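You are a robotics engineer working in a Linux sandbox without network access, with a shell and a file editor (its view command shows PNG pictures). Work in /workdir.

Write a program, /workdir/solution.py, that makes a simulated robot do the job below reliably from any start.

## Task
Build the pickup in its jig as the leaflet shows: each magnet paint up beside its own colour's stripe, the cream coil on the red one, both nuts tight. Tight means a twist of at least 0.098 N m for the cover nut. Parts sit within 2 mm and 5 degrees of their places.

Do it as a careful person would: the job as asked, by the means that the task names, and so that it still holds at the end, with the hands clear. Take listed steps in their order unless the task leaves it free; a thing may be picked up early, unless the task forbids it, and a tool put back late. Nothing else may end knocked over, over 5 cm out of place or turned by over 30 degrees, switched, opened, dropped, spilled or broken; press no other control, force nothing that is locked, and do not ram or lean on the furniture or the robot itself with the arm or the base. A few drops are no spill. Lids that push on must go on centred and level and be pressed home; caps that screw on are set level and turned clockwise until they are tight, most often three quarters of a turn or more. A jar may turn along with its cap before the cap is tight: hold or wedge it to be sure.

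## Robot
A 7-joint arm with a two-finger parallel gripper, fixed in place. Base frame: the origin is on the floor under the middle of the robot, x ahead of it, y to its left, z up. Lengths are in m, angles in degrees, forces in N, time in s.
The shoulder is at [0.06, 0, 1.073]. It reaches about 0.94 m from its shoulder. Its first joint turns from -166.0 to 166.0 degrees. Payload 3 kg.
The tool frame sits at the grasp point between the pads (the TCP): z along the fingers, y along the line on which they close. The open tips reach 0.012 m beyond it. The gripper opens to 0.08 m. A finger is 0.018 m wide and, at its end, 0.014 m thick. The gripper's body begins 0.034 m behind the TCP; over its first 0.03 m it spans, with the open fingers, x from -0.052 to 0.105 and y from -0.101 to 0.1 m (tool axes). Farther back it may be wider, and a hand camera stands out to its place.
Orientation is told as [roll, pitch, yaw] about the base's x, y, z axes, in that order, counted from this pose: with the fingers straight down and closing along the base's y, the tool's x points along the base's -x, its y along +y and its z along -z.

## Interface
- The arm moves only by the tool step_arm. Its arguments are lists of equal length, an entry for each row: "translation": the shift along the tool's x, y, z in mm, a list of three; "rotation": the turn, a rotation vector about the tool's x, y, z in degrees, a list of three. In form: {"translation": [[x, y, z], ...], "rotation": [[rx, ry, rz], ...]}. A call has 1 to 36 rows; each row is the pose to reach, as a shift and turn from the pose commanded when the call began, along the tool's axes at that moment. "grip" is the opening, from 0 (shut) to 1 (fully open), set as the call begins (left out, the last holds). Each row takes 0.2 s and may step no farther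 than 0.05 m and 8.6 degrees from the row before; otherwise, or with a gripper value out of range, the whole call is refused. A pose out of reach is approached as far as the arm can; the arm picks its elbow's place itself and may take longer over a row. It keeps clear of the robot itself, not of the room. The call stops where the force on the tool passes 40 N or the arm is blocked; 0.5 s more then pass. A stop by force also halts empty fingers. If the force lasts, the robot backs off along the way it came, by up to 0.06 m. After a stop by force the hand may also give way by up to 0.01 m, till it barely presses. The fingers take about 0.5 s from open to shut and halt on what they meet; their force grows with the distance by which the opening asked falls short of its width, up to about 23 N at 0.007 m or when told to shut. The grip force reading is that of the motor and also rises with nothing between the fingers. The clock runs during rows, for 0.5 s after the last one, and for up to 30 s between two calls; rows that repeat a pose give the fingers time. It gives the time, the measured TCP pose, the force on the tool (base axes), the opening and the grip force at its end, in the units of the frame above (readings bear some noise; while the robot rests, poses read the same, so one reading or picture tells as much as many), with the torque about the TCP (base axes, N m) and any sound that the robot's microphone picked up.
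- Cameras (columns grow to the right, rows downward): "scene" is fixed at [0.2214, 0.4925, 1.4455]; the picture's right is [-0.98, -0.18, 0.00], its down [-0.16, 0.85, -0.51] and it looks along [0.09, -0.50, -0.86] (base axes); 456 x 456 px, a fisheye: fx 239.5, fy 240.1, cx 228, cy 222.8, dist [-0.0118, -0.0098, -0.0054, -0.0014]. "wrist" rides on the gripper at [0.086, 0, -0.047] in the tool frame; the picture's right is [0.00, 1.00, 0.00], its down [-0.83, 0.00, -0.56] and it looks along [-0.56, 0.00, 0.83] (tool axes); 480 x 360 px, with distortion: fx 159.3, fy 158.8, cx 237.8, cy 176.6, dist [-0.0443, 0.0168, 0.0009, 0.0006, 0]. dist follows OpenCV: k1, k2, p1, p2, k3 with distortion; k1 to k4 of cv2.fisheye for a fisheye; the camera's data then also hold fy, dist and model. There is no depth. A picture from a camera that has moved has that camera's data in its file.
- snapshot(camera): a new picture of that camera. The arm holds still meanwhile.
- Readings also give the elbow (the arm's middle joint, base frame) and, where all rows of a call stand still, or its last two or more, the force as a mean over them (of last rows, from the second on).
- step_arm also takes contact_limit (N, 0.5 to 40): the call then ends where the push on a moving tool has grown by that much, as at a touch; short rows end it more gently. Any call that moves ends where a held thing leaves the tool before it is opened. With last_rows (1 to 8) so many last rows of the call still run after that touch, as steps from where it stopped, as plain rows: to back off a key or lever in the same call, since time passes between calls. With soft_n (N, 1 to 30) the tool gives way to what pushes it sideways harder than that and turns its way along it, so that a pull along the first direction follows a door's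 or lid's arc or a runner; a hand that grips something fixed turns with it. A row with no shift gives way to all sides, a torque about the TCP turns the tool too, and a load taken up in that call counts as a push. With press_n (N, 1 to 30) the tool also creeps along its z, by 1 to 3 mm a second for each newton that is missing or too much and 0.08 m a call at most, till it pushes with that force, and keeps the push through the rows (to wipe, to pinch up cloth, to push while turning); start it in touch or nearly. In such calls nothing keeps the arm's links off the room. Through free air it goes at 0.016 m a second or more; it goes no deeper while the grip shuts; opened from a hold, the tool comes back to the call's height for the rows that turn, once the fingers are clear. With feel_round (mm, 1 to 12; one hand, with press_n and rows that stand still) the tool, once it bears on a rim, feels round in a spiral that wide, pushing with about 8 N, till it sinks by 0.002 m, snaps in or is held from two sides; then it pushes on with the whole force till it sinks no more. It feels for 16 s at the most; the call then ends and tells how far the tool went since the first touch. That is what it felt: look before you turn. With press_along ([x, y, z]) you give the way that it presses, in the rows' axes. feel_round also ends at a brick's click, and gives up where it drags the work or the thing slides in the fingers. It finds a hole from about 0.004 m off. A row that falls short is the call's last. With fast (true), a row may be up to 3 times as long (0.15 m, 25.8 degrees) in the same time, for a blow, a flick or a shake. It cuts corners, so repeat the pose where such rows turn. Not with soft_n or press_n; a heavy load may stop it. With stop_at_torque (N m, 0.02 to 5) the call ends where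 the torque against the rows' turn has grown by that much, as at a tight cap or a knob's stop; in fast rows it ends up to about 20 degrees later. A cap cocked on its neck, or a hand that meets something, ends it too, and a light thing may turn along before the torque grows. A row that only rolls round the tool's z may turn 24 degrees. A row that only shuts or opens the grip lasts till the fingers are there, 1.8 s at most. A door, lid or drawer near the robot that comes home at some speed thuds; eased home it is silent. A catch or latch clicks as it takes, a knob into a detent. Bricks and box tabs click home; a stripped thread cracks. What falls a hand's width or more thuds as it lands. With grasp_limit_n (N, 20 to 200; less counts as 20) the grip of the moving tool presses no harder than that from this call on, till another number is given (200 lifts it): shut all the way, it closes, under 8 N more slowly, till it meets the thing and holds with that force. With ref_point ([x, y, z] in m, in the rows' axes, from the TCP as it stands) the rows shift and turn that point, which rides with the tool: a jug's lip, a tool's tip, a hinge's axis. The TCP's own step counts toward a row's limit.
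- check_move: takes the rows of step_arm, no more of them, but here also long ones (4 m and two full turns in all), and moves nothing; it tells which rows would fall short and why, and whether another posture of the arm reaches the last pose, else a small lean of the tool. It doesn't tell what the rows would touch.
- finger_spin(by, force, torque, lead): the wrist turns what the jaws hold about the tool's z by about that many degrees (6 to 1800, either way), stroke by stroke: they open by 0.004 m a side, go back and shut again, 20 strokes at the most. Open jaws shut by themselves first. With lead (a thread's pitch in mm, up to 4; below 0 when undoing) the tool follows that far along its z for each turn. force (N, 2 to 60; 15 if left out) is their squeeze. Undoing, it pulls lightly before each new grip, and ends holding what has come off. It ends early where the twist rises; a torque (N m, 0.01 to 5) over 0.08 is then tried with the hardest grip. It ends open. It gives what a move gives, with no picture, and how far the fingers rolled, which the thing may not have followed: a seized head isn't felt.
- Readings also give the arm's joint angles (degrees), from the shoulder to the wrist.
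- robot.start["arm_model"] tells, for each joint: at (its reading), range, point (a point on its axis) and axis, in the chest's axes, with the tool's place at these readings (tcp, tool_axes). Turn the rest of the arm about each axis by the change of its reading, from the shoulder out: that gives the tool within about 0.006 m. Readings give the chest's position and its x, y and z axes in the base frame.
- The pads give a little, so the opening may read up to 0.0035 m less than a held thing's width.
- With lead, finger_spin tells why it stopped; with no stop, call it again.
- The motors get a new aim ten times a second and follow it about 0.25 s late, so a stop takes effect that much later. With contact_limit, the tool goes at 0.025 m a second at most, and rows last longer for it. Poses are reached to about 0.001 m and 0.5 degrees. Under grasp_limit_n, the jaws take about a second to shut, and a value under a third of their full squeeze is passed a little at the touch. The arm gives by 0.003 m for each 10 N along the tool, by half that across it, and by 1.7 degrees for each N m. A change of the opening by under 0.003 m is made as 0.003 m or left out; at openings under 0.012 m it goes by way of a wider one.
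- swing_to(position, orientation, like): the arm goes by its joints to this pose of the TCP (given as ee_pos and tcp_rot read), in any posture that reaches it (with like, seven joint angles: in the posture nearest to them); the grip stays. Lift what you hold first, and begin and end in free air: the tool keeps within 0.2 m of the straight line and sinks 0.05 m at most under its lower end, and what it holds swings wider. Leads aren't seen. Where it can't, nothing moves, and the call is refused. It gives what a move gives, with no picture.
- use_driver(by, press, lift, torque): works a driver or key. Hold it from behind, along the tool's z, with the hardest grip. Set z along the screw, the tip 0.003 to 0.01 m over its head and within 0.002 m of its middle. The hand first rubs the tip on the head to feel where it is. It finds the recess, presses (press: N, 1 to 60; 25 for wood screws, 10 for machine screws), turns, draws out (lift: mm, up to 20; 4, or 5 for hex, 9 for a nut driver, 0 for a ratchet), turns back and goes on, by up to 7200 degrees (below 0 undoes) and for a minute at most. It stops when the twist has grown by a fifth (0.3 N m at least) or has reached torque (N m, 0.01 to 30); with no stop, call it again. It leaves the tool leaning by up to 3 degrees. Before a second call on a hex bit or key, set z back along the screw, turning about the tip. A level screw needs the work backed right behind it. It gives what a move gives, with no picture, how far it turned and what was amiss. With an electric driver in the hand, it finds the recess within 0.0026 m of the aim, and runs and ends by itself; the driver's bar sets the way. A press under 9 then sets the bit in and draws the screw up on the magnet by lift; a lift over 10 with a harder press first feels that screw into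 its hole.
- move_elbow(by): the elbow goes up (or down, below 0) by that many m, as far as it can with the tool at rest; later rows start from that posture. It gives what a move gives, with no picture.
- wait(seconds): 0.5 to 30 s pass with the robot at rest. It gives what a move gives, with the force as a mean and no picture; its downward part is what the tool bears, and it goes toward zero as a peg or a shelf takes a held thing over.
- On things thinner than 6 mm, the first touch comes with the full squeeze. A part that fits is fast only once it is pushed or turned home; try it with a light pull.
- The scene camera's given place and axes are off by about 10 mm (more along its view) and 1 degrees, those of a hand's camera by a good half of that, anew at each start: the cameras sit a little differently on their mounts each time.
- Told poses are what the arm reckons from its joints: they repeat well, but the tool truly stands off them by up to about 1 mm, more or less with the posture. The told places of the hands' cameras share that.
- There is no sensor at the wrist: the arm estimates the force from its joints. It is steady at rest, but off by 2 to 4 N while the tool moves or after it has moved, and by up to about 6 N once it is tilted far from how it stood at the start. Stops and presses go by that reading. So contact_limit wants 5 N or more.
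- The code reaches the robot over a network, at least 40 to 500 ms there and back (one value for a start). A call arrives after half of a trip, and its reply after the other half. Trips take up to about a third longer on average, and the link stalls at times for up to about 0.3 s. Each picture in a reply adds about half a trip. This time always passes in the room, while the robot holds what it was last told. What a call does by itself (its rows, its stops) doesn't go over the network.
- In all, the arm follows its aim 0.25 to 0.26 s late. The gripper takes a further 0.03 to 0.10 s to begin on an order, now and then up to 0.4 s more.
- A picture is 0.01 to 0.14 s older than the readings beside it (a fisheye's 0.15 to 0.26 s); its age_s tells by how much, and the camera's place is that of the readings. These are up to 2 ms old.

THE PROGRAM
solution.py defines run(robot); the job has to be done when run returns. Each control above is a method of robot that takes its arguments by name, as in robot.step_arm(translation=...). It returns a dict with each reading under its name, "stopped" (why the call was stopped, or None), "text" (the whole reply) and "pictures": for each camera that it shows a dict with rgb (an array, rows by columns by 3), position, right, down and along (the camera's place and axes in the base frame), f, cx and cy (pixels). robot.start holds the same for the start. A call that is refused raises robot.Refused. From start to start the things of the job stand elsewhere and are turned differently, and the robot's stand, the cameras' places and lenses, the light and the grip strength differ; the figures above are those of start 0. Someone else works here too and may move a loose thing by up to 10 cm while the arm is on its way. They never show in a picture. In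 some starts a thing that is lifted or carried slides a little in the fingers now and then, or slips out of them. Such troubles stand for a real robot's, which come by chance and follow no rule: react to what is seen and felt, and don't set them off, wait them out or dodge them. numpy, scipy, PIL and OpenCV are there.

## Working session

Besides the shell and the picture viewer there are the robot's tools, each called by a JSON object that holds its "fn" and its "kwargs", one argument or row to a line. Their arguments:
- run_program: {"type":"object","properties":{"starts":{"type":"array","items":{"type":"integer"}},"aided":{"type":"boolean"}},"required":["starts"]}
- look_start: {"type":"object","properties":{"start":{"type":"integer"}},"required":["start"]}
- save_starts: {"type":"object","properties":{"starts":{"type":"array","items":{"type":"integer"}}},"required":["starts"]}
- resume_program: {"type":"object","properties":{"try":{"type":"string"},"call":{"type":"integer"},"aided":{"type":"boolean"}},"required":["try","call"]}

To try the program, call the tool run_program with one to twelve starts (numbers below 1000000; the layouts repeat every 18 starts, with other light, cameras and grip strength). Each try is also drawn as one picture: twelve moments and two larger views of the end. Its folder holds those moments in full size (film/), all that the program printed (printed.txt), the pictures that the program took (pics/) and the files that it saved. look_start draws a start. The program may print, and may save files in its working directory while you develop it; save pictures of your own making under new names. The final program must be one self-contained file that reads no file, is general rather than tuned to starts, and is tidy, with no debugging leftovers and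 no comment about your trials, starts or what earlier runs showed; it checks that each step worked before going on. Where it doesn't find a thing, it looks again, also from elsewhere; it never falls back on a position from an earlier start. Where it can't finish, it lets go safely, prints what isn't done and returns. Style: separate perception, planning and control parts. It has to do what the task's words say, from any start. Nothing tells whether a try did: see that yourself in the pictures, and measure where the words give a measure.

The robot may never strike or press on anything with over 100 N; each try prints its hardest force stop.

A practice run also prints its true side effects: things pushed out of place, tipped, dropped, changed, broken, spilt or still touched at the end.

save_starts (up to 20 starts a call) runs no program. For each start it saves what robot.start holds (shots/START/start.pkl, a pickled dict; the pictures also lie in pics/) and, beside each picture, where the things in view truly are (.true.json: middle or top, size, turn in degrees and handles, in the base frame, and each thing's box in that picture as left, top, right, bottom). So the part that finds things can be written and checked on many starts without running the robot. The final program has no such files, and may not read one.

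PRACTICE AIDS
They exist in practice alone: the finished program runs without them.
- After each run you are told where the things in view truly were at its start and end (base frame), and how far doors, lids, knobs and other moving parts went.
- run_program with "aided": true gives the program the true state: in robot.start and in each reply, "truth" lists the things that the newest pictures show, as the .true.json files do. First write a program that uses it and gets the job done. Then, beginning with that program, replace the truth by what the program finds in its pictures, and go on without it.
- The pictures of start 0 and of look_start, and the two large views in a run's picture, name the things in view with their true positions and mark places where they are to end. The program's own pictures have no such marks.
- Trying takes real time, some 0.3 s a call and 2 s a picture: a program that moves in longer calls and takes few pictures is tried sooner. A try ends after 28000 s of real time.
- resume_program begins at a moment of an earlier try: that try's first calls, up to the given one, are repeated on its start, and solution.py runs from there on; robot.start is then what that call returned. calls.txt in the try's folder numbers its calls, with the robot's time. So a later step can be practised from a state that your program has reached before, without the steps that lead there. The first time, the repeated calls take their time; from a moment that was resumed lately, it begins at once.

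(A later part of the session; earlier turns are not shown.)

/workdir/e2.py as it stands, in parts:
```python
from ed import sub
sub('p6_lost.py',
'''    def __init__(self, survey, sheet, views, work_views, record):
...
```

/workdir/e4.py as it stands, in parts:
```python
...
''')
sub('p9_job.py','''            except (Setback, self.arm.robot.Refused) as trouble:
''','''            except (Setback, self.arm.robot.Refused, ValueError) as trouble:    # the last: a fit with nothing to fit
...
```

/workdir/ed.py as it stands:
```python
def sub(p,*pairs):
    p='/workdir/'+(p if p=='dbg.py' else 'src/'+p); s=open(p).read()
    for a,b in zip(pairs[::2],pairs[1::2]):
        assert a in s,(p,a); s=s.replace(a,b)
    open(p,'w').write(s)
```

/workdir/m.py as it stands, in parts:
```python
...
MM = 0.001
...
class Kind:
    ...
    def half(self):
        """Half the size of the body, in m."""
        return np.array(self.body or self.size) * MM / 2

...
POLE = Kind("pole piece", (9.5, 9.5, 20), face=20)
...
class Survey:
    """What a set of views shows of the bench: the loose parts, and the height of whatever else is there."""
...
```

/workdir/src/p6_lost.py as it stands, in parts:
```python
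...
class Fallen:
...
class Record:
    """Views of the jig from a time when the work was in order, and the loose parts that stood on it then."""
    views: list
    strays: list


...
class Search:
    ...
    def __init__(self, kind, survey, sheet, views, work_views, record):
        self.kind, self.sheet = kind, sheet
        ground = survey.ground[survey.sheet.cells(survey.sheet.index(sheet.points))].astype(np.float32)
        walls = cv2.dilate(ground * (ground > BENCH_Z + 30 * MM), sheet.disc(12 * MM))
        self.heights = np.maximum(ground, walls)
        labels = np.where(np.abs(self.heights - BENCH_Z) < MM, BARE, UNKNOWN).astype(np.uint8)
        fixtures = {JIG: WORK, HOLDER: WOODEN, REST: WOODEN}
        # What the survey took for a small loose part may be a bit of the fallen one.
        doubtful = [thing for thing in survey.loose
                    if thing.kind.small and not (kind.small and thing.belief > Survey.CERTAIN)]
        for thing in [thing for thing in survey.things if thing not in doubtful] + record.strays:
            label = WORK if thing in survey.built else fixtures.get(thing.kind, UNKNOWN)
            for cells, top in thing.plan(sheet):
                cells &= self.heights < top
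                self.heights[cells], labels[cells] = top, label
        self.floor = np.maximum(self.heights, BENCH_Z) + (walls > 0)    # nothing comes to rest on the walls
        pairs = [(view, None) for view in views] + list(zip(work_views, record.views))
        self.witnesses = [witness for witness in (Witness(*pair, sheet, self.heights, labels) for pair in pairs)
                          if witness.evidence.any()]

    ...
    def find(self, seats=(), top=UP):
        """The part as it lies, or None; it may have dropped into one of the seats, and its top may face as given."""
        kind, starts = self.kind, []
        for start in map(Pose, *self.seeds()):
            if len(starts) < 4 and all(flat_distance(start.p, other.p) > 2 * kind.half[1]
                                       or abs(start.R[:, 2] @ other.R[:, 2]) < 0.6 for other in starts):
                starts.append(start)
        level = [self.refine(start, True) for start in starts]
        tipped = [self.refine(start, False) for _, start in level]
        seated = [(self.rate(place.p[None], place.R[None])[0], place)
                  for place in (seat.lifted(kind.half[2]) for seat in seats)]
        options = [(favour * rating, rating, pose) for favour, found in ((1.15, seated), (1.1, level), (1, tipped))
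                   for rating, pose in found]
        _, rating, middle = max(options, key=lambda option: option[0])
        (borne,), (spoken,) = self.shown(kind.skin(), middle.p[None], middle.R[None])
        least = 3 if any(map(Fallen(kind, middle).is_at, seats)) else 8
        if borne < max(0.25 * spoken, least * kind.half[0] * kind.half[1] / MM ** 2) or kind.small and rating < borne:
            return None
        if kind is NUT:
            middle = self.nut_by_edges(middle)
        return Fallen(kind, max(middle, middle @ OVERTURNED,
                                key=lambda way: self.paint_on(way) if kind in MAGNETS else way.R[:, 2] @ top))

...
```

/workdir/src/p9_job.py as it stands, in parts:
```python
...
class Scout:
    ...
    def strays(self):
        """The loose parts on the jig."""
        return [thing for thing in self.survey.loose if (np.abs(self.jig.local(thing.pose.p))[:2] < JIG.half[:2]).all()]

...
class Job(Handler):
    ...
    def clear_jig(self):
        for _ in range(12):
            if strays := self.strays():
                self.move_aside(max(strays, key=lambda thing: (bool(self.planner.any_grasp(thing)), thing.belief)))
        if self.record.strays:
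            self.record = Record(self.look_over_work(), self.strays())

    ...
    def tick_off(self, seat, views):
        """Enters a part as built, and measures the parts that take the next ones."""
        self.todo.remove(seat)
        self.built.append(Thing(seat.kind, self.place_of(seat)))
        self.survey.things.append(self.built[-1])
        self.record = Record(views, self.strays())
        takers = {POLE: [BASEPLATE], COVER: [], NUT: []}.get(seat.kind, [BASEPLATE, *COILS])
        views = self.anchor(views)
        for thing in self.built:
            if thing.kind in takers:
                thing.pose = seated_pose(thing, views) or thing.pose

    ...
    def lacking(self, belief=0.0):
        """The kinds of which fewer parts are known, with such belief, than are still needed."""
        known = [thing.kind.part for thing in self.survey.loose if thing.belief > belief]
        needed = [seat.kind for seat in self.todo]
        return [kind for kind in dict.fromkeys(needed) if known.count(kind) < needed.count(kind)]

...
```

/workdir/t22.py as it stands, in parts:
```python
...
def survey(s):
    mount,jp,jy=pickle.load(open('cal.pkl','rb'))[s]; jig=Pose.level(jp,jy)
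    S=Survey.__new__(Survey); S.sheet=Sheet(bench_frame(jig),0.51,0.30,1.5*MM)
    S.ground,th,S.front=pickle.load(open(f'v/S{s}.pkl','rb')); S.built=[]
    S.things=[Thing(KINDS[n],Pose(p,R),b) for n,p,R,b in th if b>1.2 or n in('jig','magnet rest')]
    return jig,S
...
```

```bash
cd /workdir; cat > e5.py <<'E'
from ed import sub
sub('p6_lost.py','''        least = 3 if any(map(Fallen(kind, middle).is_at, seats)) else 8
        if borne < max(0.25 * spoken, least * kind.half[0] * kind.half[1] / MM ** 2) or kind.small and rating < borne:
            return None
''','''        hidden = kind.small or any(map(Fallen(kind, middle).is_at, seats))
        least = (3.5 if hidden else 8) * kind.half[0] * kind.half[1] / MM ** 2
        if borne < least or (rating < borne if kind.small else borne < 0.25 * spoken):
            return None
''','''        for thing in [thing for thing in survey.things if thing not in doubtful] + record.strays:
''','''        for thing in record.strays + [thing for thing in survey.things if thing not in doubtful]:
''','''    """Views of the jig from a time when the work was in order, and the loose parts that stood on it then."""
''','''    """Views of the jig from a time when the work was in order, and the parts that have come or may have gone since."""
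''')
sub('p9_job.py','''        if self.record.strays:
            self.record''','''        if self.record.strays and not self.built:
            self.record''','''        self.record = Record(views, self.strays())
        takers''','''        if seat.kind is POLE and self.lacking(Survey.CERTAIN):    # a lost pole may be lying on the work
            self.record.strays.append(copy(self.built[-1]))
        else:
            self.record = Record(views, self.strays())
        takers''')
E
python e5.py; sh mk.sh; grep -n "^def fit_pose" -A42 src/p3_edges.py; cat runs/0[345]*/trace.txt | grep -E "seen cover [0-9]" | awk '{for(i=1;i<=NF;i++) if($i=="shown") print $(i+1), $NF}' | sort | awk '{k=int($1*20)/20" tilt"$2; c[k]++} END{for(k in c) print k,c[k]}' | sort; grep -h "FOUND cover" runs/0[345]*/trace.txt | cut -c1-150
```

```text
112:def fit_pose(views, outline, pose, freedom, reaches=(3.0, 2.0, 1.5)):
113-    """Fits `outline(eye)` to the views, with such doubt on each axis; gives the pose and the share of edges met."""
114-    free = np.flatnonzero(freedom)
115-    doubt = np.array(freedom, float)[free]
116-
117-    def posed(values):
118-        change = np.zeros(6)
119-        change[free] = values
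120-        return nudged(pose, change)
121-
122-    def traces(values, reach):
123-        now = posed(values)
124-        return [trace_edges(view, outline(now.local(view.camera.p)), now, reach) for view in views]
125-
126-    values = np.zeros(len(free))
127-    for reach in reaches:
128-        found = traces(values, reach)
129-
130-        def residuals(values):
131-            misfits = np.concatenate([trace.misfit(posed(values)) * trace.weights for trace in found])
132-            tempered = np.sign(misfits) * reach / 4 * np.sqrt(np.log1p((4 * misfits / reach) ** 2))
133-            return np.r_[tempered, 0.5 * values / doubt]
134-
135-        values = least_squares(residuals, values, max_nfev=25).x
136-    return posed(values), share_met(views, outline, posed(values))
137-
138-
139-def share_met(views, outline, pose):
140-    """The share of the outline's points at which the views show an edge."""
141-    traces = [trace_edges(view, outline(pose.local(view.camera.p)), pose, 2.5) for view in views]
142-    met = np.concatenate([(np.abs(trace.misfit(pose)) < 0.8) & (trace.weights > 0.25) for trace in traces])
143-    return float(met.sum() / max(len(met), 12))
144-
145-
0.2 tilt0 1
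0.4 tilt180 2
0.45 tilt180 24
0.5 tilt180 4
0.75 tilt0 3
0.8 tilt0 4
0.85 tilt0 14
0.9 tilt0 39
0.95 tilt0 27
[2346|929]      FOUND cover [ -4. -64.   1.] askew z [-0.15 -0.16  0.98] bench False down False | true [0.5 1.2 3.8] tilt 18 yaw 0
[2376|941]      FOUND cover [  6. -88.  -4.] upright z [0. 0. 1.] bench True down False | true [ 0.8  1.2 -0.3] tilt 0 yaw 0
[2468|952]      FOUND cover [ 70. -52.   5.] askew z [-0.26 -0.32  0.91] bench False down False | true [-1.1  0.6  3.7] tilt 28 yaw 1
[2498|964]      FOUND cover [ 85. -74.   1.] askew z [-0.1  -0.2   0.97] bench False down False | true [-0.8  1.4  1.3] tilt 12 yaw 0
[2534|979]      FOUND cover [  91. -119.   -4.] upright z [0. 0. 1.] bench True down False | true [-0.8  2.1 -0.3] tilt 0 yaw 0
[2632|1019]      FOUND cover [ 0.  0. 17.] upright z [0. 0. 1.] bench False down False | true [-0.6  0.5  0.2] tilt 0 yaw 0
[2150|855]      FOUND cover [23. 28. 18.] askew z [0.34 0.24 0.91] bench False down False | true [ 1.5 -2.   4.3] tilt 30 yaw 2
[2180|867]      FOUND cover [30. 23. 19.] askew z [0.4  0.21 0.89] bench False down False | true [ 0.4 -0.5  3.2] tilt 30 yaw 1
[2210|879]      FOUND cover [30.  8. 24.] askew z [0.25 0.04 0.97] bench False down False | true [-2.6  3.1  3.5] tilt 21 yaw 1
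[2246|894]      FOUND cover [  35. -119.   -4.] upright z [0. 0. 1.] bench True down False | true [-0.4  1.4 -0.3] tilt 0 yaw 0
[2545|994]      FOUND cover [ -41. -143.   -4.] upright z [0. 0. 1.] bench True down False | true [ 1.2  1.5 -0.3] tilt 180 yaw -1
[3285|1308]    FOUND cover [   0. -121.   -4.] upright z [0. 0. 1.] bench True down False | true [ 0.6  2.7 -0.3] tilt 180 yaw 0
[3306|1318]      FOUND cover [  -0. -120.   -4.] upright z [0. 0. 1.] bench True down False | true [ 0.7  1.7 -0.3] tilt 180 yaw 0
[3433|1372]    FOUND cover [  15. -121.   -4.] upright z [0. 0. 1.] bench True down False | true [ 0.1  2.1 -0.3] tilt 180 yaw 0
[3454|1382]      FOUND cover [  13. -121.   -4.] upright z [0. 0. 1.] bench True down False | true [ 1.1  0.9 -0.3] tilt 180 yaw -1
[3508|1405]    FOUND cover [  14. -121.   -4.] upright z [0. 0. 1.] bench True down False | true [ 1.2  1.1 -0.3] tilt 180 yaw 0
[3529|1415]      FOUND cover [  14. -121.   -4.] upright z [0. 0. 1.] bench True down False | true [ 0.7  1.2 -0.3] tilt 180 yaw 0
```

```bash
cd /workdir && ls && wc -l src/*.py && ls runs | tail -10
```

```text
at.py
base.py
bld.sh
c1.pkl
cal.pkl
cal1.py
crop.py
data.py
dbg.py
dims.py
drop.py
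e1.py
e2.py
e3.py
e4.py
e5.py
ed.py
fk.py
fs.py
geo.py
lg.py
lib0.py
m.py
m_v7_unaided4.py
mk.sh
o0.txt
o1.txt
o57.txt
old
old_p5.py
pics
pics.bin
recal.py
res.py
runs
sheet.py
shots
solution.py
src
src_v1
src_v2
src_v3
src_v4
src_v5
src_v6
src_v7
start0
t1.py
t10.py
t11.py
t12.py
t13.py
t14.py
t15.py
t16.py
t17.py
t18.py
t19.py
t2.py
t20.py
t21.py
t22.py
t23.py
t24.py
t3.py
t30.py
t31.py
t32.py
t33.py
t34.py
t35.py
t36.py
t37.py
t38.py
t39.py
t4.py
t40.py
t41.py
t5.py
t50.py
t51.py
t52.py
t53.py
t54.py
t55.py
t56.py
t57.py
t58.py
t59.py
t6.py
t60.py
t61.py
t62.py
t63.py
t64.py
t65.py
t66.py
t67.py
t68.py
t69.py
t7.py
t70.py
t71.py
t72.py
t8.py
t80.py
t81.py
t82.py
t83.py
t84.py
t85.py
t86.py
t87.py
t88.py
t9.py
tr.sh
trace.txt
v
x1.npy
x3.npy
xwood.py
   107 src/p1_camera.py
   172 src/p2_view.py
   145 src/p3_edges.py
    88 src/p4_jig.py
   195 src/p5_parts.py
   233 src/p6_find.py
   238 src/p6_lost.py
   436 src/p7_plan.py
   199 src/p8_arm.py
   569 src/p9_job.py
    14 src/x_find.py
     1 src/x_mount.py
    18 src/x_nut.py
    93 src/x_phys.py
    39 src/x_survey.py
    28 src/x_t.py
    10 src/x_tq.py
    22 src/x_unhook.py
  2607 total
050_start1091
050_start1092
051_start123
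051_start124
051_start125
051_start126
052_start127
052_start128
052_start129
052_start130
```

```bash
cd /workdir && cat src/p9_job.py
```

```text
# ======================================================================================
# Control: getting to know the bench
# ======================================================================================

HIGH_Z = BENCH_Z + 0.31
OPEN_HAND = Hand(FULL_GAP / MM)

# Tool poses round the jig that show the camera's mount: ahead and aside (m), height (m), turn and lean.
CALIBRATION_LOOKS = [(0, 0, 0.14, 0, 0), (0.05, 0, 0.085, 0, 22), (0.03, 0, 0.06, 0, 0), (-0.005, 0, 0.085, 0, -22),
                     (0.05, 0, 0.065, -90, 0), (0.02, 0, 0.1, -45, 0), (0.02, 0, 0.1, 45, 0), (0.05, 0, 0.065, 90, 0),
                     (0, 0.12, 0.145, 0, 0), (0, -0.1, 0.145, 0, 0)]
# Tool places in the bench's frame from which all of the bench is seen.
SURVEY_LOOKS = ([(x, y, 0.157) for x, way in ((-0.34, 1), (-0.14, -1), (0.06, 1), (0.25, -1))
                 for y in (-0.15, -0.01, 0.12)[::way]]
                + [(0.25, -0.15, 0.3), (0.44, -0.1, 0.3), (0.42, 0.2, 0.3), (0.25, 0.15, 0.3), (0.05, 0.04, 0.3)])
# Camera places in the bench's frame from which the work in the jig is checked.
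WORK_LOOKS = [(0.09, -0.05, 0.175), (-0.03, -0.05, 0.175), (-0.03, 0.05, 0.175), (0.09, 0.05, 0.175)]


class Scout:
    """Takes the hand camera round, and keeps what is known of the bench."""

    def __init__(self, robot):
        self.arm = Arm(robot)
        self.built = []
        self.phantoms = []    # finds that a closer look didn't bear out
        self.jig = self.survey = self.planner = self.record = None

    def travel(self, target):
        route = target and self.planner.route(self.arm.pose, target, Hand(self.arm.gap, load=self.arm.load))
        if not route:
            raise Setback("there is no free way for the hand")
        self.arm.go(route)

    def straighten_arm(self):
        """Brings the elbow back to the top, from where it drifts as the wrist turns."""
        arm, bench = self.arm, self.planner.bench
        home = Pose.tool(bench.at([0, -0.05, 0.157]), bench.yaw + 90)
        with suppress(Setback):
            self.travel(home)
        arm.follow(line(arm.pose, arm.pose.at_height(HIGH_Z)))
        arm.reach_out(home.at_height(HIGH_Z))
        arm.move(home)

    def find_jig(self):
        arm, tried = self.arm, []
        guesses = spot_jig(arm.snapshot()) + spot_jig(arm.snapshot("scene"))
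        for _ in range(8):
            guesses = [(score, pose) for score, pose in guesses if 0.3 < flat_distance(pose.p, SHOULDER) < 0.85
                       and all(flat_distance(pose.p, place) > 0.1 for place in tried)]
            tried.append(max(guesses, key=lambda guess: guess[0])[1].p if guesses
                         else SHOULDER + 0.6 * heading(45 * len(tried)))
            way = bearing(tried[-1] - SHOULDER)
            arm.reach_out(Pose.tool(tried[-1] - 0.1 * heading(way), way).at_height(HIGH_Z))
            arm.set_gap(FULL_GAP / MM)
            view = arm.look()
            seen = spot_jig(view)
            score, jig, met = max(((score, *stripes_in(view, pose, (10, 10, 10, 0, 0, 5))) for score, pose in seen),
                                  key=lambda fit: fit[0] + fit[2])
            if met > 0.5 and score + met > 1.05:
                return jig.at_height(JIG_Z)
            guesses += seen
        raise Setback("the jig isn't to be seen")

    def measure_jig(self):
        arm, jig = self.arm, self.find_jig()
        ahead, views, readings = bench_frame(jig).yaw + 90, [], []
        arm.move(Pose.tool(jig.p, ahead).at_height(HIGH_Z))
        for forward, aside, height, spin, lean in CALIBRATION_LOOKS:
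            place = jig.p + forward * heading(ahead + spin) + aside * heading(ahead + 90) + height * UP
            views.append(arm.look_from(Pose.tool(place, ahead + spin, lean)))
            readings.append(arm.reply["ee_pos"])
        mount, jig, agreeing = calibrate(views, readings, jig)
        if agreeing < len(views) - 3:
            raise Setback("the pictures of the jig don't agree")
        arm.remount(mount)
        self.jig = jig

    def look_over_bench(self, wanted):
        """Surveys the bench for the wanted kinds of parts; gives the views of the bench and of the jig."""
        bench = bench_frame(self.jig)
        if self.planner:
            self.straighten_arm()
        views = [self.arm.look_from(Pose.tool(bench.at(place), bench.yaw + 90)) for place in SURVEY_LOOKS]
        work_views = self.look_over_work()
        self.survey = Survey(views + work_views, self.jig, self.built, wanted, self.phantoms, self.survey)
        self.planner = Planner(self.survey, self.arm.snags)
        self.record = self.record or Record(work_views, self.strays())
        return views, work_views

    def look_over_work(self):
        """Views of the jig from the same four places each time, so that they can be compared."""
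        arm, bench = self.arm, bench_frame(self.jig)
        tool = Pose.tool(np.zeros(3), bench.yaw + 180, 25)
        looks = [tool.shifted(bench.at(place) - tool.at(CAMERA_AT)) for place in WORK_LOOKS]
        if self.planner:
            self.travel(reachable(looks[0], 12 * MM))
        return [arm.look_from(look) for look in looks]

    def anchor(self, views):
        return [anchored(view, self.jig) for view in views]

    def look_round(self, place):
        """Views from above, on all sides of a place."""
        views = []
        for way in range(0, 360, 60):
            if look := self.planner.overlook(place + 0.07 * heading(way), self.planner.bench.yaw + 180, 0.16):
                self.travel(look)
                views.append(self.arm.look())
        return views

    def strays(self):
        """The loose parts on the jig."""
        return [thing for thing in self.survey.loose if (np.abs(self.jig.local(thing.pose.p))[:2] < JIG.half[:2]).all()]

    def inspect(self, thing, earlier=()):
        """Takes a picture and updates the thing's pose from it; a thing that isn't there is forgotten."""
        views = [*earlier, self.arm.look()]
        pose, shown = recognise(thing, views)
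        if shown < (0.62 if thing.kind is NUT and not earlier else 0.35 if thing.kind.small else 0.45):
            self.forget(thing)
            raise Missing(f"the {thing.kind.name} isn't where it was seen")
        thing.pose = pose
        return views

    def forget(self, thing):
        self.survey.things.remove(thing)
        self.phantoms.append(thing)

    def visit(self, thing):
        """Looks at a thing from close above it."""
        if abs(self.arm.reply["joint angles"][2]) > 30:
            self.straighten_arm()
        yaw = self.planner.bench.yaw + 90
        if grasp := self.planner.any_grasp(thing):
            yaw = (thing.pose @ grasp).yaw
        self.travel(self.planner.viewpoint(thing, yaw))
        views = self.inspect(thing)
        if thing.kind in COILS:
            self.travel(self.planner.overlook(thing.pose.p, yaw, 0.12))
            views = self.inspect(thing, views)
            if rounder_ahead(thing, views[-1]) < 0:
                thing.pose = thing.pose @ Pose.level([0, 0, 0], 180)
        return views

    def search(self, kind, place, seats=()):
        """Looks for a fallen part round the pose that it is thought to have, and on the jig."""
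        sheet = Sheet(Pose(place.p).at_height(BENCH_Z), 0.2, 0.2, MM)
        views = self.look_round(sheet.frame.p)
        work_views = self.look_over_work() if flat_distance(place.p, self.jig.p) < 0.24 else []
        return Search(kind, self.survey, sheet, views, work_views, self.record).find(seats, place.R[:, 2])


# ======================================================================================
# Control: handling the parts
# ======================================================================================

class Handler(Scout):
    """Takes parts up and sets them down."""

    def take(self, thing, grasp, views):
        """Shuts the fingers on a thing and leaves it standing."""
        handling = HANDLING[thing.kind]
        over = max(thing.top - (thing.pose @ grasp).p[2] + TIP, 0) + 14 * MM
        self.travel(self.planner.above(thing.pose @ grasp, OPEN_HAND, over))
        self.inspect(thing, views)
        widths = (handling.width - 3.5, handling.width + 2)
        try:
            tool = self.arm.grip(thing.pose @ grasp, handling.opening, widths, thing.kind.name)
        except Setback:
            if self.arm.gap < 2:
                self.forget(thing)
            raise
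        self.survey.things.remove(thing)
        return tool

    def lift(self, load):
        self.arm.load = load
        self.arm.move(self.arm.pose.lifted(12 * MM), step=4 * MM)

    def pick(self, thing, grasp, views):
        self.lift(Thing(thing.kind, centred(self.take(thing, grasp, views).inverse() @ thing.pose, thing.kind)))

    def let_go(self, opening):
        """Opens the fingers and draws the hand up."""
        self.arm.set_gap(opening)
        self.arm.move(self.planner.above(self.arm.pose, OPEN_HAND, 30 * MM), step=0.01)
        self.arm.set_gap(FULL_GAP / MM)

    def set_down(self, tool, kind=None):
        """Sets the load on the bare bench, where it is then of the given kind."""
        arm, load = self.arm, self.arm.load
        self.travel(tool and tool.lifted(12 * MM))
        arm.look()
        ended = arm.lower(tool.lifted(-0.5 * MM), 6).tool
        if ended.p[2] > tool.p[2] + 12 * MM:
            raise Setback("something is in the way on the bench")
        held = ended @ load.pose
        foot = Pose.level(held.at(load.kind.half[2] * UP), held.yaw).at_height(BENCH_Z)
        self.survey.things.append(Thing(kind or load.kind, foot, 3.0))
        self.let_go(arm.gap + 12)

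    def slide(self, rest, target):
        """Slides the magnet rest along the bench by one of its rails."""
        arm, views = self.arm, self.visit(rest)
        grasp = target and self.planner.any_grasp(rest, bound_for=target)
        if not grasp:
            raise Setback("the magnet rest can't be slid")
        self.take(rest, grasp, views)
        start = arm.pose
        end = start.shifted(target.p - rest.pose.p)
        way = [pose.lifted(2 * MM) for pose in (start, *line(start, end, 4 * MM))]
        arm.follow(way + [end], contact_limit=20)
        for thing in [*riders(rest, self.survey.loose), rest]:
            thing.pose = thing.pose.shifted((arm.pose.p - start.p) * (1, 1, 0))
        self.survey.things.append(rest)
        self.let_go(HANDLING[REST].opening)

    def hover(self, tool, depth=0.0):
        """Comes to rest over a pose whose fingertips lie `depth` under a part's top."""
        self.travel(self.planner.above(tool, OPEN_HAND, depth + 26 * MM))
        self.arm.look()

    def touch(self, tool):
        """Lowers the shut fingertips onto something; tells how far over the given pose they meet it."""
        self.hover(tool)
        self.arm.set_gap(0)
        return self.arm.lower(tool.lifted(-2.5 * MM), 6).tool.p[2] - tool.p[2] - TOUCH

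    def feel(self, thing):
        """How far the middle of a thing's top lies over where it should, as the fingertips have it."""
        high = self.touch(self.planner.probe(thing))
        self.let_go(0)
        return high

    def gauge_height(self):
        """Takes the fingertips' true height from a touch on the bare jig."""
        high = self.feel(*self.survey.of_kind(JIG))
        if high > 4 * MM:
            raise Setback("the fingertips meet something on the jig")
        self.arm.remount(replace(self.arm.mount, told_at=self.arm.mount.told_at - high * UP))

    def stroke(self, tool, shift, step):
        """Presses the shut fingertips on what is under a pose, and draws them along."""
        arm = self.arm
        self.touch(tool)
        arm.follow(line(arm.pose, arm.pose.shifted(shift), step), press_n=7, press_along=(-UP @ arm.pose.R).tolist())
        arm.pose = arm.reading()
        self.let_go(0)

    def drag(self, fallen):
        """Draws a fallen part along under the fingertips; gives the place where it then is."""
        shift = self.planner.way_out(fallen)
        tool = self.planner.drag(fallen, shift)
        if not tool:
            raise Setback(f"the hand can't get at the {fallen.kind.name}")
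        self.stroke(tool, shift, 2 * MM)
        return fallen.middle.shifted(shift)

    def lift_off(self, fallen, sequel=lambda fallen: True, tipping=False):
        """Brings a fallen part to a free spot that suits the sequel, or else a little way on; gives its new place."""
        grasp = self.planner.rough_grasp(fallen, tipping)
        if not grasp:
            return self.drag(fallen)
        tool, width, opening = grasp
        self.hover(tool, fallen.skin[:, 2].max() + TIP - tool.p[2])
        tool = self.arm.grip(tool, opening, (min(width, fallen.kind.half.min() / MM), opening), fallen.kind.name)
        self.lift(self.planner.rough_load(fallen, tool, tipping))
        middle = (tool @ self.arm.load.pose).inverse() @ fallen.middle
        self.set_down(self.planner.put_down(self.arm.load, fallen.middle.p,
                                            lambda thing: sequel(Fallen(fallen.kind, thing.pose @ middle))))
        return self.survey.things.pop().pose @ middle

    def tip(self, fallen):
        """Lets a nut go at such a slant that it falls a quarter turn nearer to the right way up."""
        def can_tip(nut):
            return self.planner.rough_grasp(nut, tipping=True)

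        return self.lift_off(fallen, tipping=True) if can_tip(fallen) else self.lift_off(fallen, can_tip)

    def topple(self, fallen):
        """Tips over a part that stands on its edge, as one does a book; gives the place where it then is."""
        plan = self.planner.topple(fallen)
        if not plan:
            return self.lift_off(fallen, self.planner.topple)
        tool, shift = plan
        self.arm.snags.append(tool)    # should it stay standing, it is tried another way
        self.stroke(tool, shift, MM)
        return Pose(fallen.middle.p + shift / 2)

    def turn_over(self, fallen):
        """Lets a magnet that lies paint down fall end over end; gives the place where it then is."""
        arm, poses = self.arm, self.planner.somersault(fallen)
        if not poses:
            return self.lift_off(fallen, self.planner.somersault)
        self.hover(poses[0])
        arm.grip(poses[0], 31, (18, 24), fallen.kind.name)
        arm.go(poses)
        arm.set_gap(45)
        arm.move(arm.pose.lifted(0.07), step=5 * MM)
        arm.move(Pose(arm.pose.p, poses[0].R))
        arm.set_gap(FULL_GAP / MM)
        return Pose(2 * poses[-1].p - fallen.middle.p)


# ======================================================================================
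# Control: the job
# ======================================================================================

class Job(Handler):
    """Works through the leaflet's steps, and takes up again after each setback."""

    PATIENCE = 15    # setbacks in a row

    def __init__(self, robot):
        super().__init__(robot)
        self.todo = list(BUILD)
        self.slack = []          # the seats of nuts that are screwed down but weren't felt to be tight
        self.rest_home = None    # where the magnet rest stood, while it is slid away from there

    # ---- getting a part into the fingers

    def seat_for(self, thing):
        return next(seat for seat in self.todo if seat.kind is thing.kind.part)

    def next_grasp(self, thing):
        """The grasp that brings a part on its way: into its seat or, for a lying pole, onto its foot."""
        if thing.kind is LYING_POLE:
            return self.planner.scoop(thing)
        seat = self.seat_for(thing)
        return self.planner.fitting_grasp(thing, seat, self.jig @ Pose.level(np.array(seat.at) * MM))

    def move_aside(self, thing, views=None):
        """Takes a part to a free spot, if possible one from which it can go on in one move."""
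        views = views or self.visit(thing)
        grasp = self.planner.any_grasp(thing)
        if not grasp:
            return self.make_room(thing)
        self.pick(thing, grasp, views)
        self.set_down(self.planner.put_down(self.arm.load, thing.pose.p, self.next_grasp))

    def make_room(self, thing):
        rests = [rest for rest in self.survey.of_kind(REST) if riders(rest, [thing])]
        if blocker := self.planner.blocker(thing):
            self.move_aside(blocker)
        elif rests:
            self.rest_home = self.rest_home or rests[0].pose
            self.slide(rests[0], self.planner.slide(rests[0]))
        else:
            self.survey.things.remove(thing)
            self.retrieve(thing.kind.part, self.lift_off(Fallen.like(thing)))

    def clear_jig(self):
        for _ in range(12):
            if strays := self.strays():
                self.move_aside(max(strays, key=lambda thing: (bool(self.planner.any_grasp(thing)), thing.belief)))
        if self.record.strays and not self.built:
            self.record = Record(self.look_over_work(), self.strays())

    def choose(self, kind):
        """The loose part of a kind that is surest and easiest to take."""
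        things = [thing for thing in self.survey.loose if thing.kind.part is kind]
        if not things:
            raise Missing(f"no {kind.name} is to be seen")
        things = [thing for thing in things if thing.belief > Survey.CERTAIN] or things
        things.sort(key=lambda thing: (thing.kind is LYING_POLE, -thing.belief))
        return next((thing for thing in things if self.next_grasp(thing)), things[0])

    def fetch(self, seat):
        """Ends with a part for the seat in the fingers, held so that it can go in."""
        for _ in range(6):
            thing = self.choose(seat.kind)
            views = self.visit(thing)
            grasp = self.next_grasp(thing)
            if not grasp:
                self.move_aside(thing, views)
                continue
            self.pick(thing, grasp, views)
            if thing.kind is seat.kind:
                return
            self.set_down(self.planner.stand_up(self.arm.load, thing.pose.p), POLE)
        raise Setback(f"the {seat.kind.name} can't be taken as its seat needs")

    # ---- putting it in

    def place_of(self, seat):
        """The seat's pose, reckoned from the part that takes it."""
        place = (self.built[0].pose if self.built else self.jig) @ Pose.level(np.array(seat.at) * MM)
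        if seat.kind is POLE:
            coils = [thing.pose for thing in self.built if thing.kind in COILS]
            return min(coils, key=lambda coil: flat_distance(coil.p, place.p)) @ Pose.level([seat.at[0] * MM, 0, 0])
        return place

    def insert(self, seat):
        arm = self.arm
        tool = self.planner.tool_at(self.place_of(seat), seat.kind, arm.load.pose.inverse())
        self.travel(tool.lifted(seat.hover * MM))
        view = arm.look()
        tool = tool.shifted((view.tool.p - anchored(view, self.jig).tool.p) * (1, 1, 0))
        ended = arm.lower(tool.lifted(seat.release * MM), 12 if seat.kind is POLE else 8).tool
        highest = tool.p[2] + (max(seat.release, 0) + {POLE: 3, NUT: 7}.get(seat.kind, 2)) * MM
        if ended.p[2] > highest:
            ended = arm.feel_in().tool
        if ended.p[2] > highest:
            raise Setback(f"the {seat.kind.name} stops short of its seat")
        if seat.kind is NUT:
            self.fasten(seat, tool, caught=ended.p[2] > tool.p[2] + 2 * MM)
        else:
            self.let_go(seat.opening)

    def fasten(self, seat, tool, caught):
        """Tightens the nut on its stud; one whose thread doesn't take is upside down, and comes off to be turned."""
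        tight = caught and self.arm.screw(tool, seat.opening)
        self.let_go(seat.opening)
        if caught and not tight and self.feels_seated(seat):
            self.slack.append(seat)
        elif not tight:
            place = self.tip(Fallen(NUT, self.place_of(seat).lifted(NUT.half[2]) @ OVERTURNED))
            raise Astray("the nut's thread didn't take", NUT, place)

    def feels_seated(self, seat):
        """Whether the fingertips meet the part at the height that it has in its seat."""
        return abs(self.feel(Thing(seat.kind, self.place_of(seat)))) < 1.9 * MM

    def tick_off(self, seat, views):
        """Enters a part as built, and measures the parts that take the next ones."""
        self.todo.remove(seat)
        self.built.append(Thing(seat.kind, self.place_of(seat)))
        self.survey.things.append(self.built[-1])
        if seat.kind is POLE and self.lacking(Survey.CERTAIN):    # a lost pole may be lying on the work
            self.record.strays.append(copy(self.built[-1]))
        else:
            self.record = Record(views, self.strays())
        takers = {POLE: [BASEPLATE], COVER: [], NUT: []}.get(seat.kind, [BASEPLATE, *COILS])
        views = self.anchor(views)
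        for thing in self.built:
            if thing.kind in takers:
                thing.pose = seated_pose(thing, views) or thing.pose

    def do_step(self):
        seat = self.todo[0]
        self.clear_jig()
        if not self.built:
            self.gauge_height()
        self.fetch(seat)
        self.insert(seat)
        place = self.place_of(seat)
        if not self.feels_seated(seat):
            raise Astray(f"the {seat.kind.name} isn't felt in its seat", seat.kind, place)
        views = self.look_over_work()
        if not seat.kind.small and not seated_pose(Thing(seat.kind, place), self.anchor(views)):
            raise Astray(f"the {seat.kind.name} isn't seen in its seat", seat.kind, place)
        self.tick_off(seat, views)

    # ---- after a setback

    def open_seats(self, kind):
        """The seats whose turn it is, if they are for that kind; a nut can't drop into its seat."""
        return [seat for seat in self.todo if seat.kind is kind is self.todo[0].kind and kind is not NUT]

    def retrieve(self, kind, place):
        """Finds a part near a place and, unless it is in a seat, gets it to lie properly on the bench."""
        for _ in range(6):
            seats = self.open_seats(kind)
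            fallen = self.search(kind, place, [self.place_of(seat) for seat in seats])
            if not fallen:
                return
            self.survey.discard_under(fallen.skin)
            seat = next((seat for seat in seats if fallen.is_at(self.place_of(seat))), None)
            if seat and self.feels_seated(seat):
                return self.tick_off(seat, self.look_over_work())
            if not fallen.on_bench:
                place = self.lift_off(fallen)
            elif kind is NUT and (fallen.lie == "sideways" or fallen.upside_down):
                place = self.tip(fallen)
            elif kind is not POLE and fallen.lie == "sideways":
                place = self.topple(fallen)
            elif fallen.upside_down:
                place = self.turn_over(fallen)
            else:
                self.survey.things.append(fallen.thing())
                with suppress(Missing):
                    return self.visit(self.survey.things[-1])
                place = self.lift_off(fallen)

    def lacking(self, belief=0.0):
        """The kinds of which fewer parts are known, with such belief, than are still needed."""
        known = [thing.kind.part for thing in self.survey.loose if thing.belief > belief]
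        needed = [seat.kind for seat in self.todo]
        return [kind for kind in dict.fromkeys(needed) if known.count(kind) < needed.count(kind)]

    def take_stock(self):
        """Surveys the bench, and searches all of it for the parts that the survey lacks."""
        views, work_views = self.look_over_bench([seat.kind for seat in self.todo])
        for kind in self.lacking(Survey.CERTAIN):
            seats = [self.place_of(seat) for seat in self.open_seats(kind)]
            if fallen := Search(kind, self.survey, self.survey.sheet, views, work_views, self.record).find(seats):
                self.retrieve(kind, fallen.middle)

    def free_hand(self):
        arm = self.arm
        if arm.load:
            arm.move(arm.pose.lifted(0.02), step=5 * MM)
            self.set_down(self.planner.put_down(arm.load, arm.pose.p))
        elif self.planner:
            self.let_go(max(arm.gap + 6, 20))

    def recover(self, setback):
        """Gets hand and bench back into a known state."""
        if isinstance(setback, Missing) and not self.lacking():
            return
        self.free_hand()
        if not self.jig:
            self.measure_jig()
        if isinstance(setback, Astray):
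            self.retrieve(setback.kind.part, setback.place)
        for seat in self.open_seats(POLE)[:1]:    # a pole that has dropped into a hole hardly shows
            if self.feels_seated(seat):
                self.tick_off(seat, self.look_over_work())
        self.take_stock()

    # ---- the whole job

    def put_rest_back(self):
        if self.rest_home and not any(seat.kind in MAGNETS for seat in self.todo):
            for rest in self.survey.of_kind(REST):
                self.slide(rest, self.rest_home)
                self.rest_home = None

    def leave(self):
        """Lets go of anything that is still held, on what is under it, and takes the hand clear."""
        arm = self.arm
        with suppress(Setback, arm.robot.Refused):
            self.free_hand()
        with suppress(Setback, arm.robot.Refused):
            if arm.load:
                arm.lower(arm.pose.lifted(BENCH_Z - arm.pose.at(arm.load.pose.p)[2]), 6)
                arm.set_gap(arm.gap + 12)
        arm.follow(line(arm.pose, arm.pose.at_height(HIGH_Z)))

    def run(self):
        setback, in_a_row = Setback("nothing is known yet"), 0
        while self.todo and in_a_row < self.PATIENCE:
            try:
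                if setback:
                    self.recover(setback)
                else:
                    self.put_rest_back()
                setback = None
                if self.todo:
                    self.do_step()
                in_a_row = 0
            except (Setback, self.arm.robot.Refused, ValueError) as trouble:    # the last: a fit with nothing to fit
                print("Setback:", trouble)
                setback, in_a_row = trouble, in_a_row + 1
        self.leave()
        self.report()

    def report(self):
        undone = [f"fitting a {seat.kind.name}" for seat in self.todo] + ["tightening a nut" for _ in self.slack]
        if self.rest_home:
            undone.append("putting the magnet rest back")
        print("Not done: " + ", ".join(undone) if undone else "The pickup is built.")


def run(robot):
    Job(robot).run()
```

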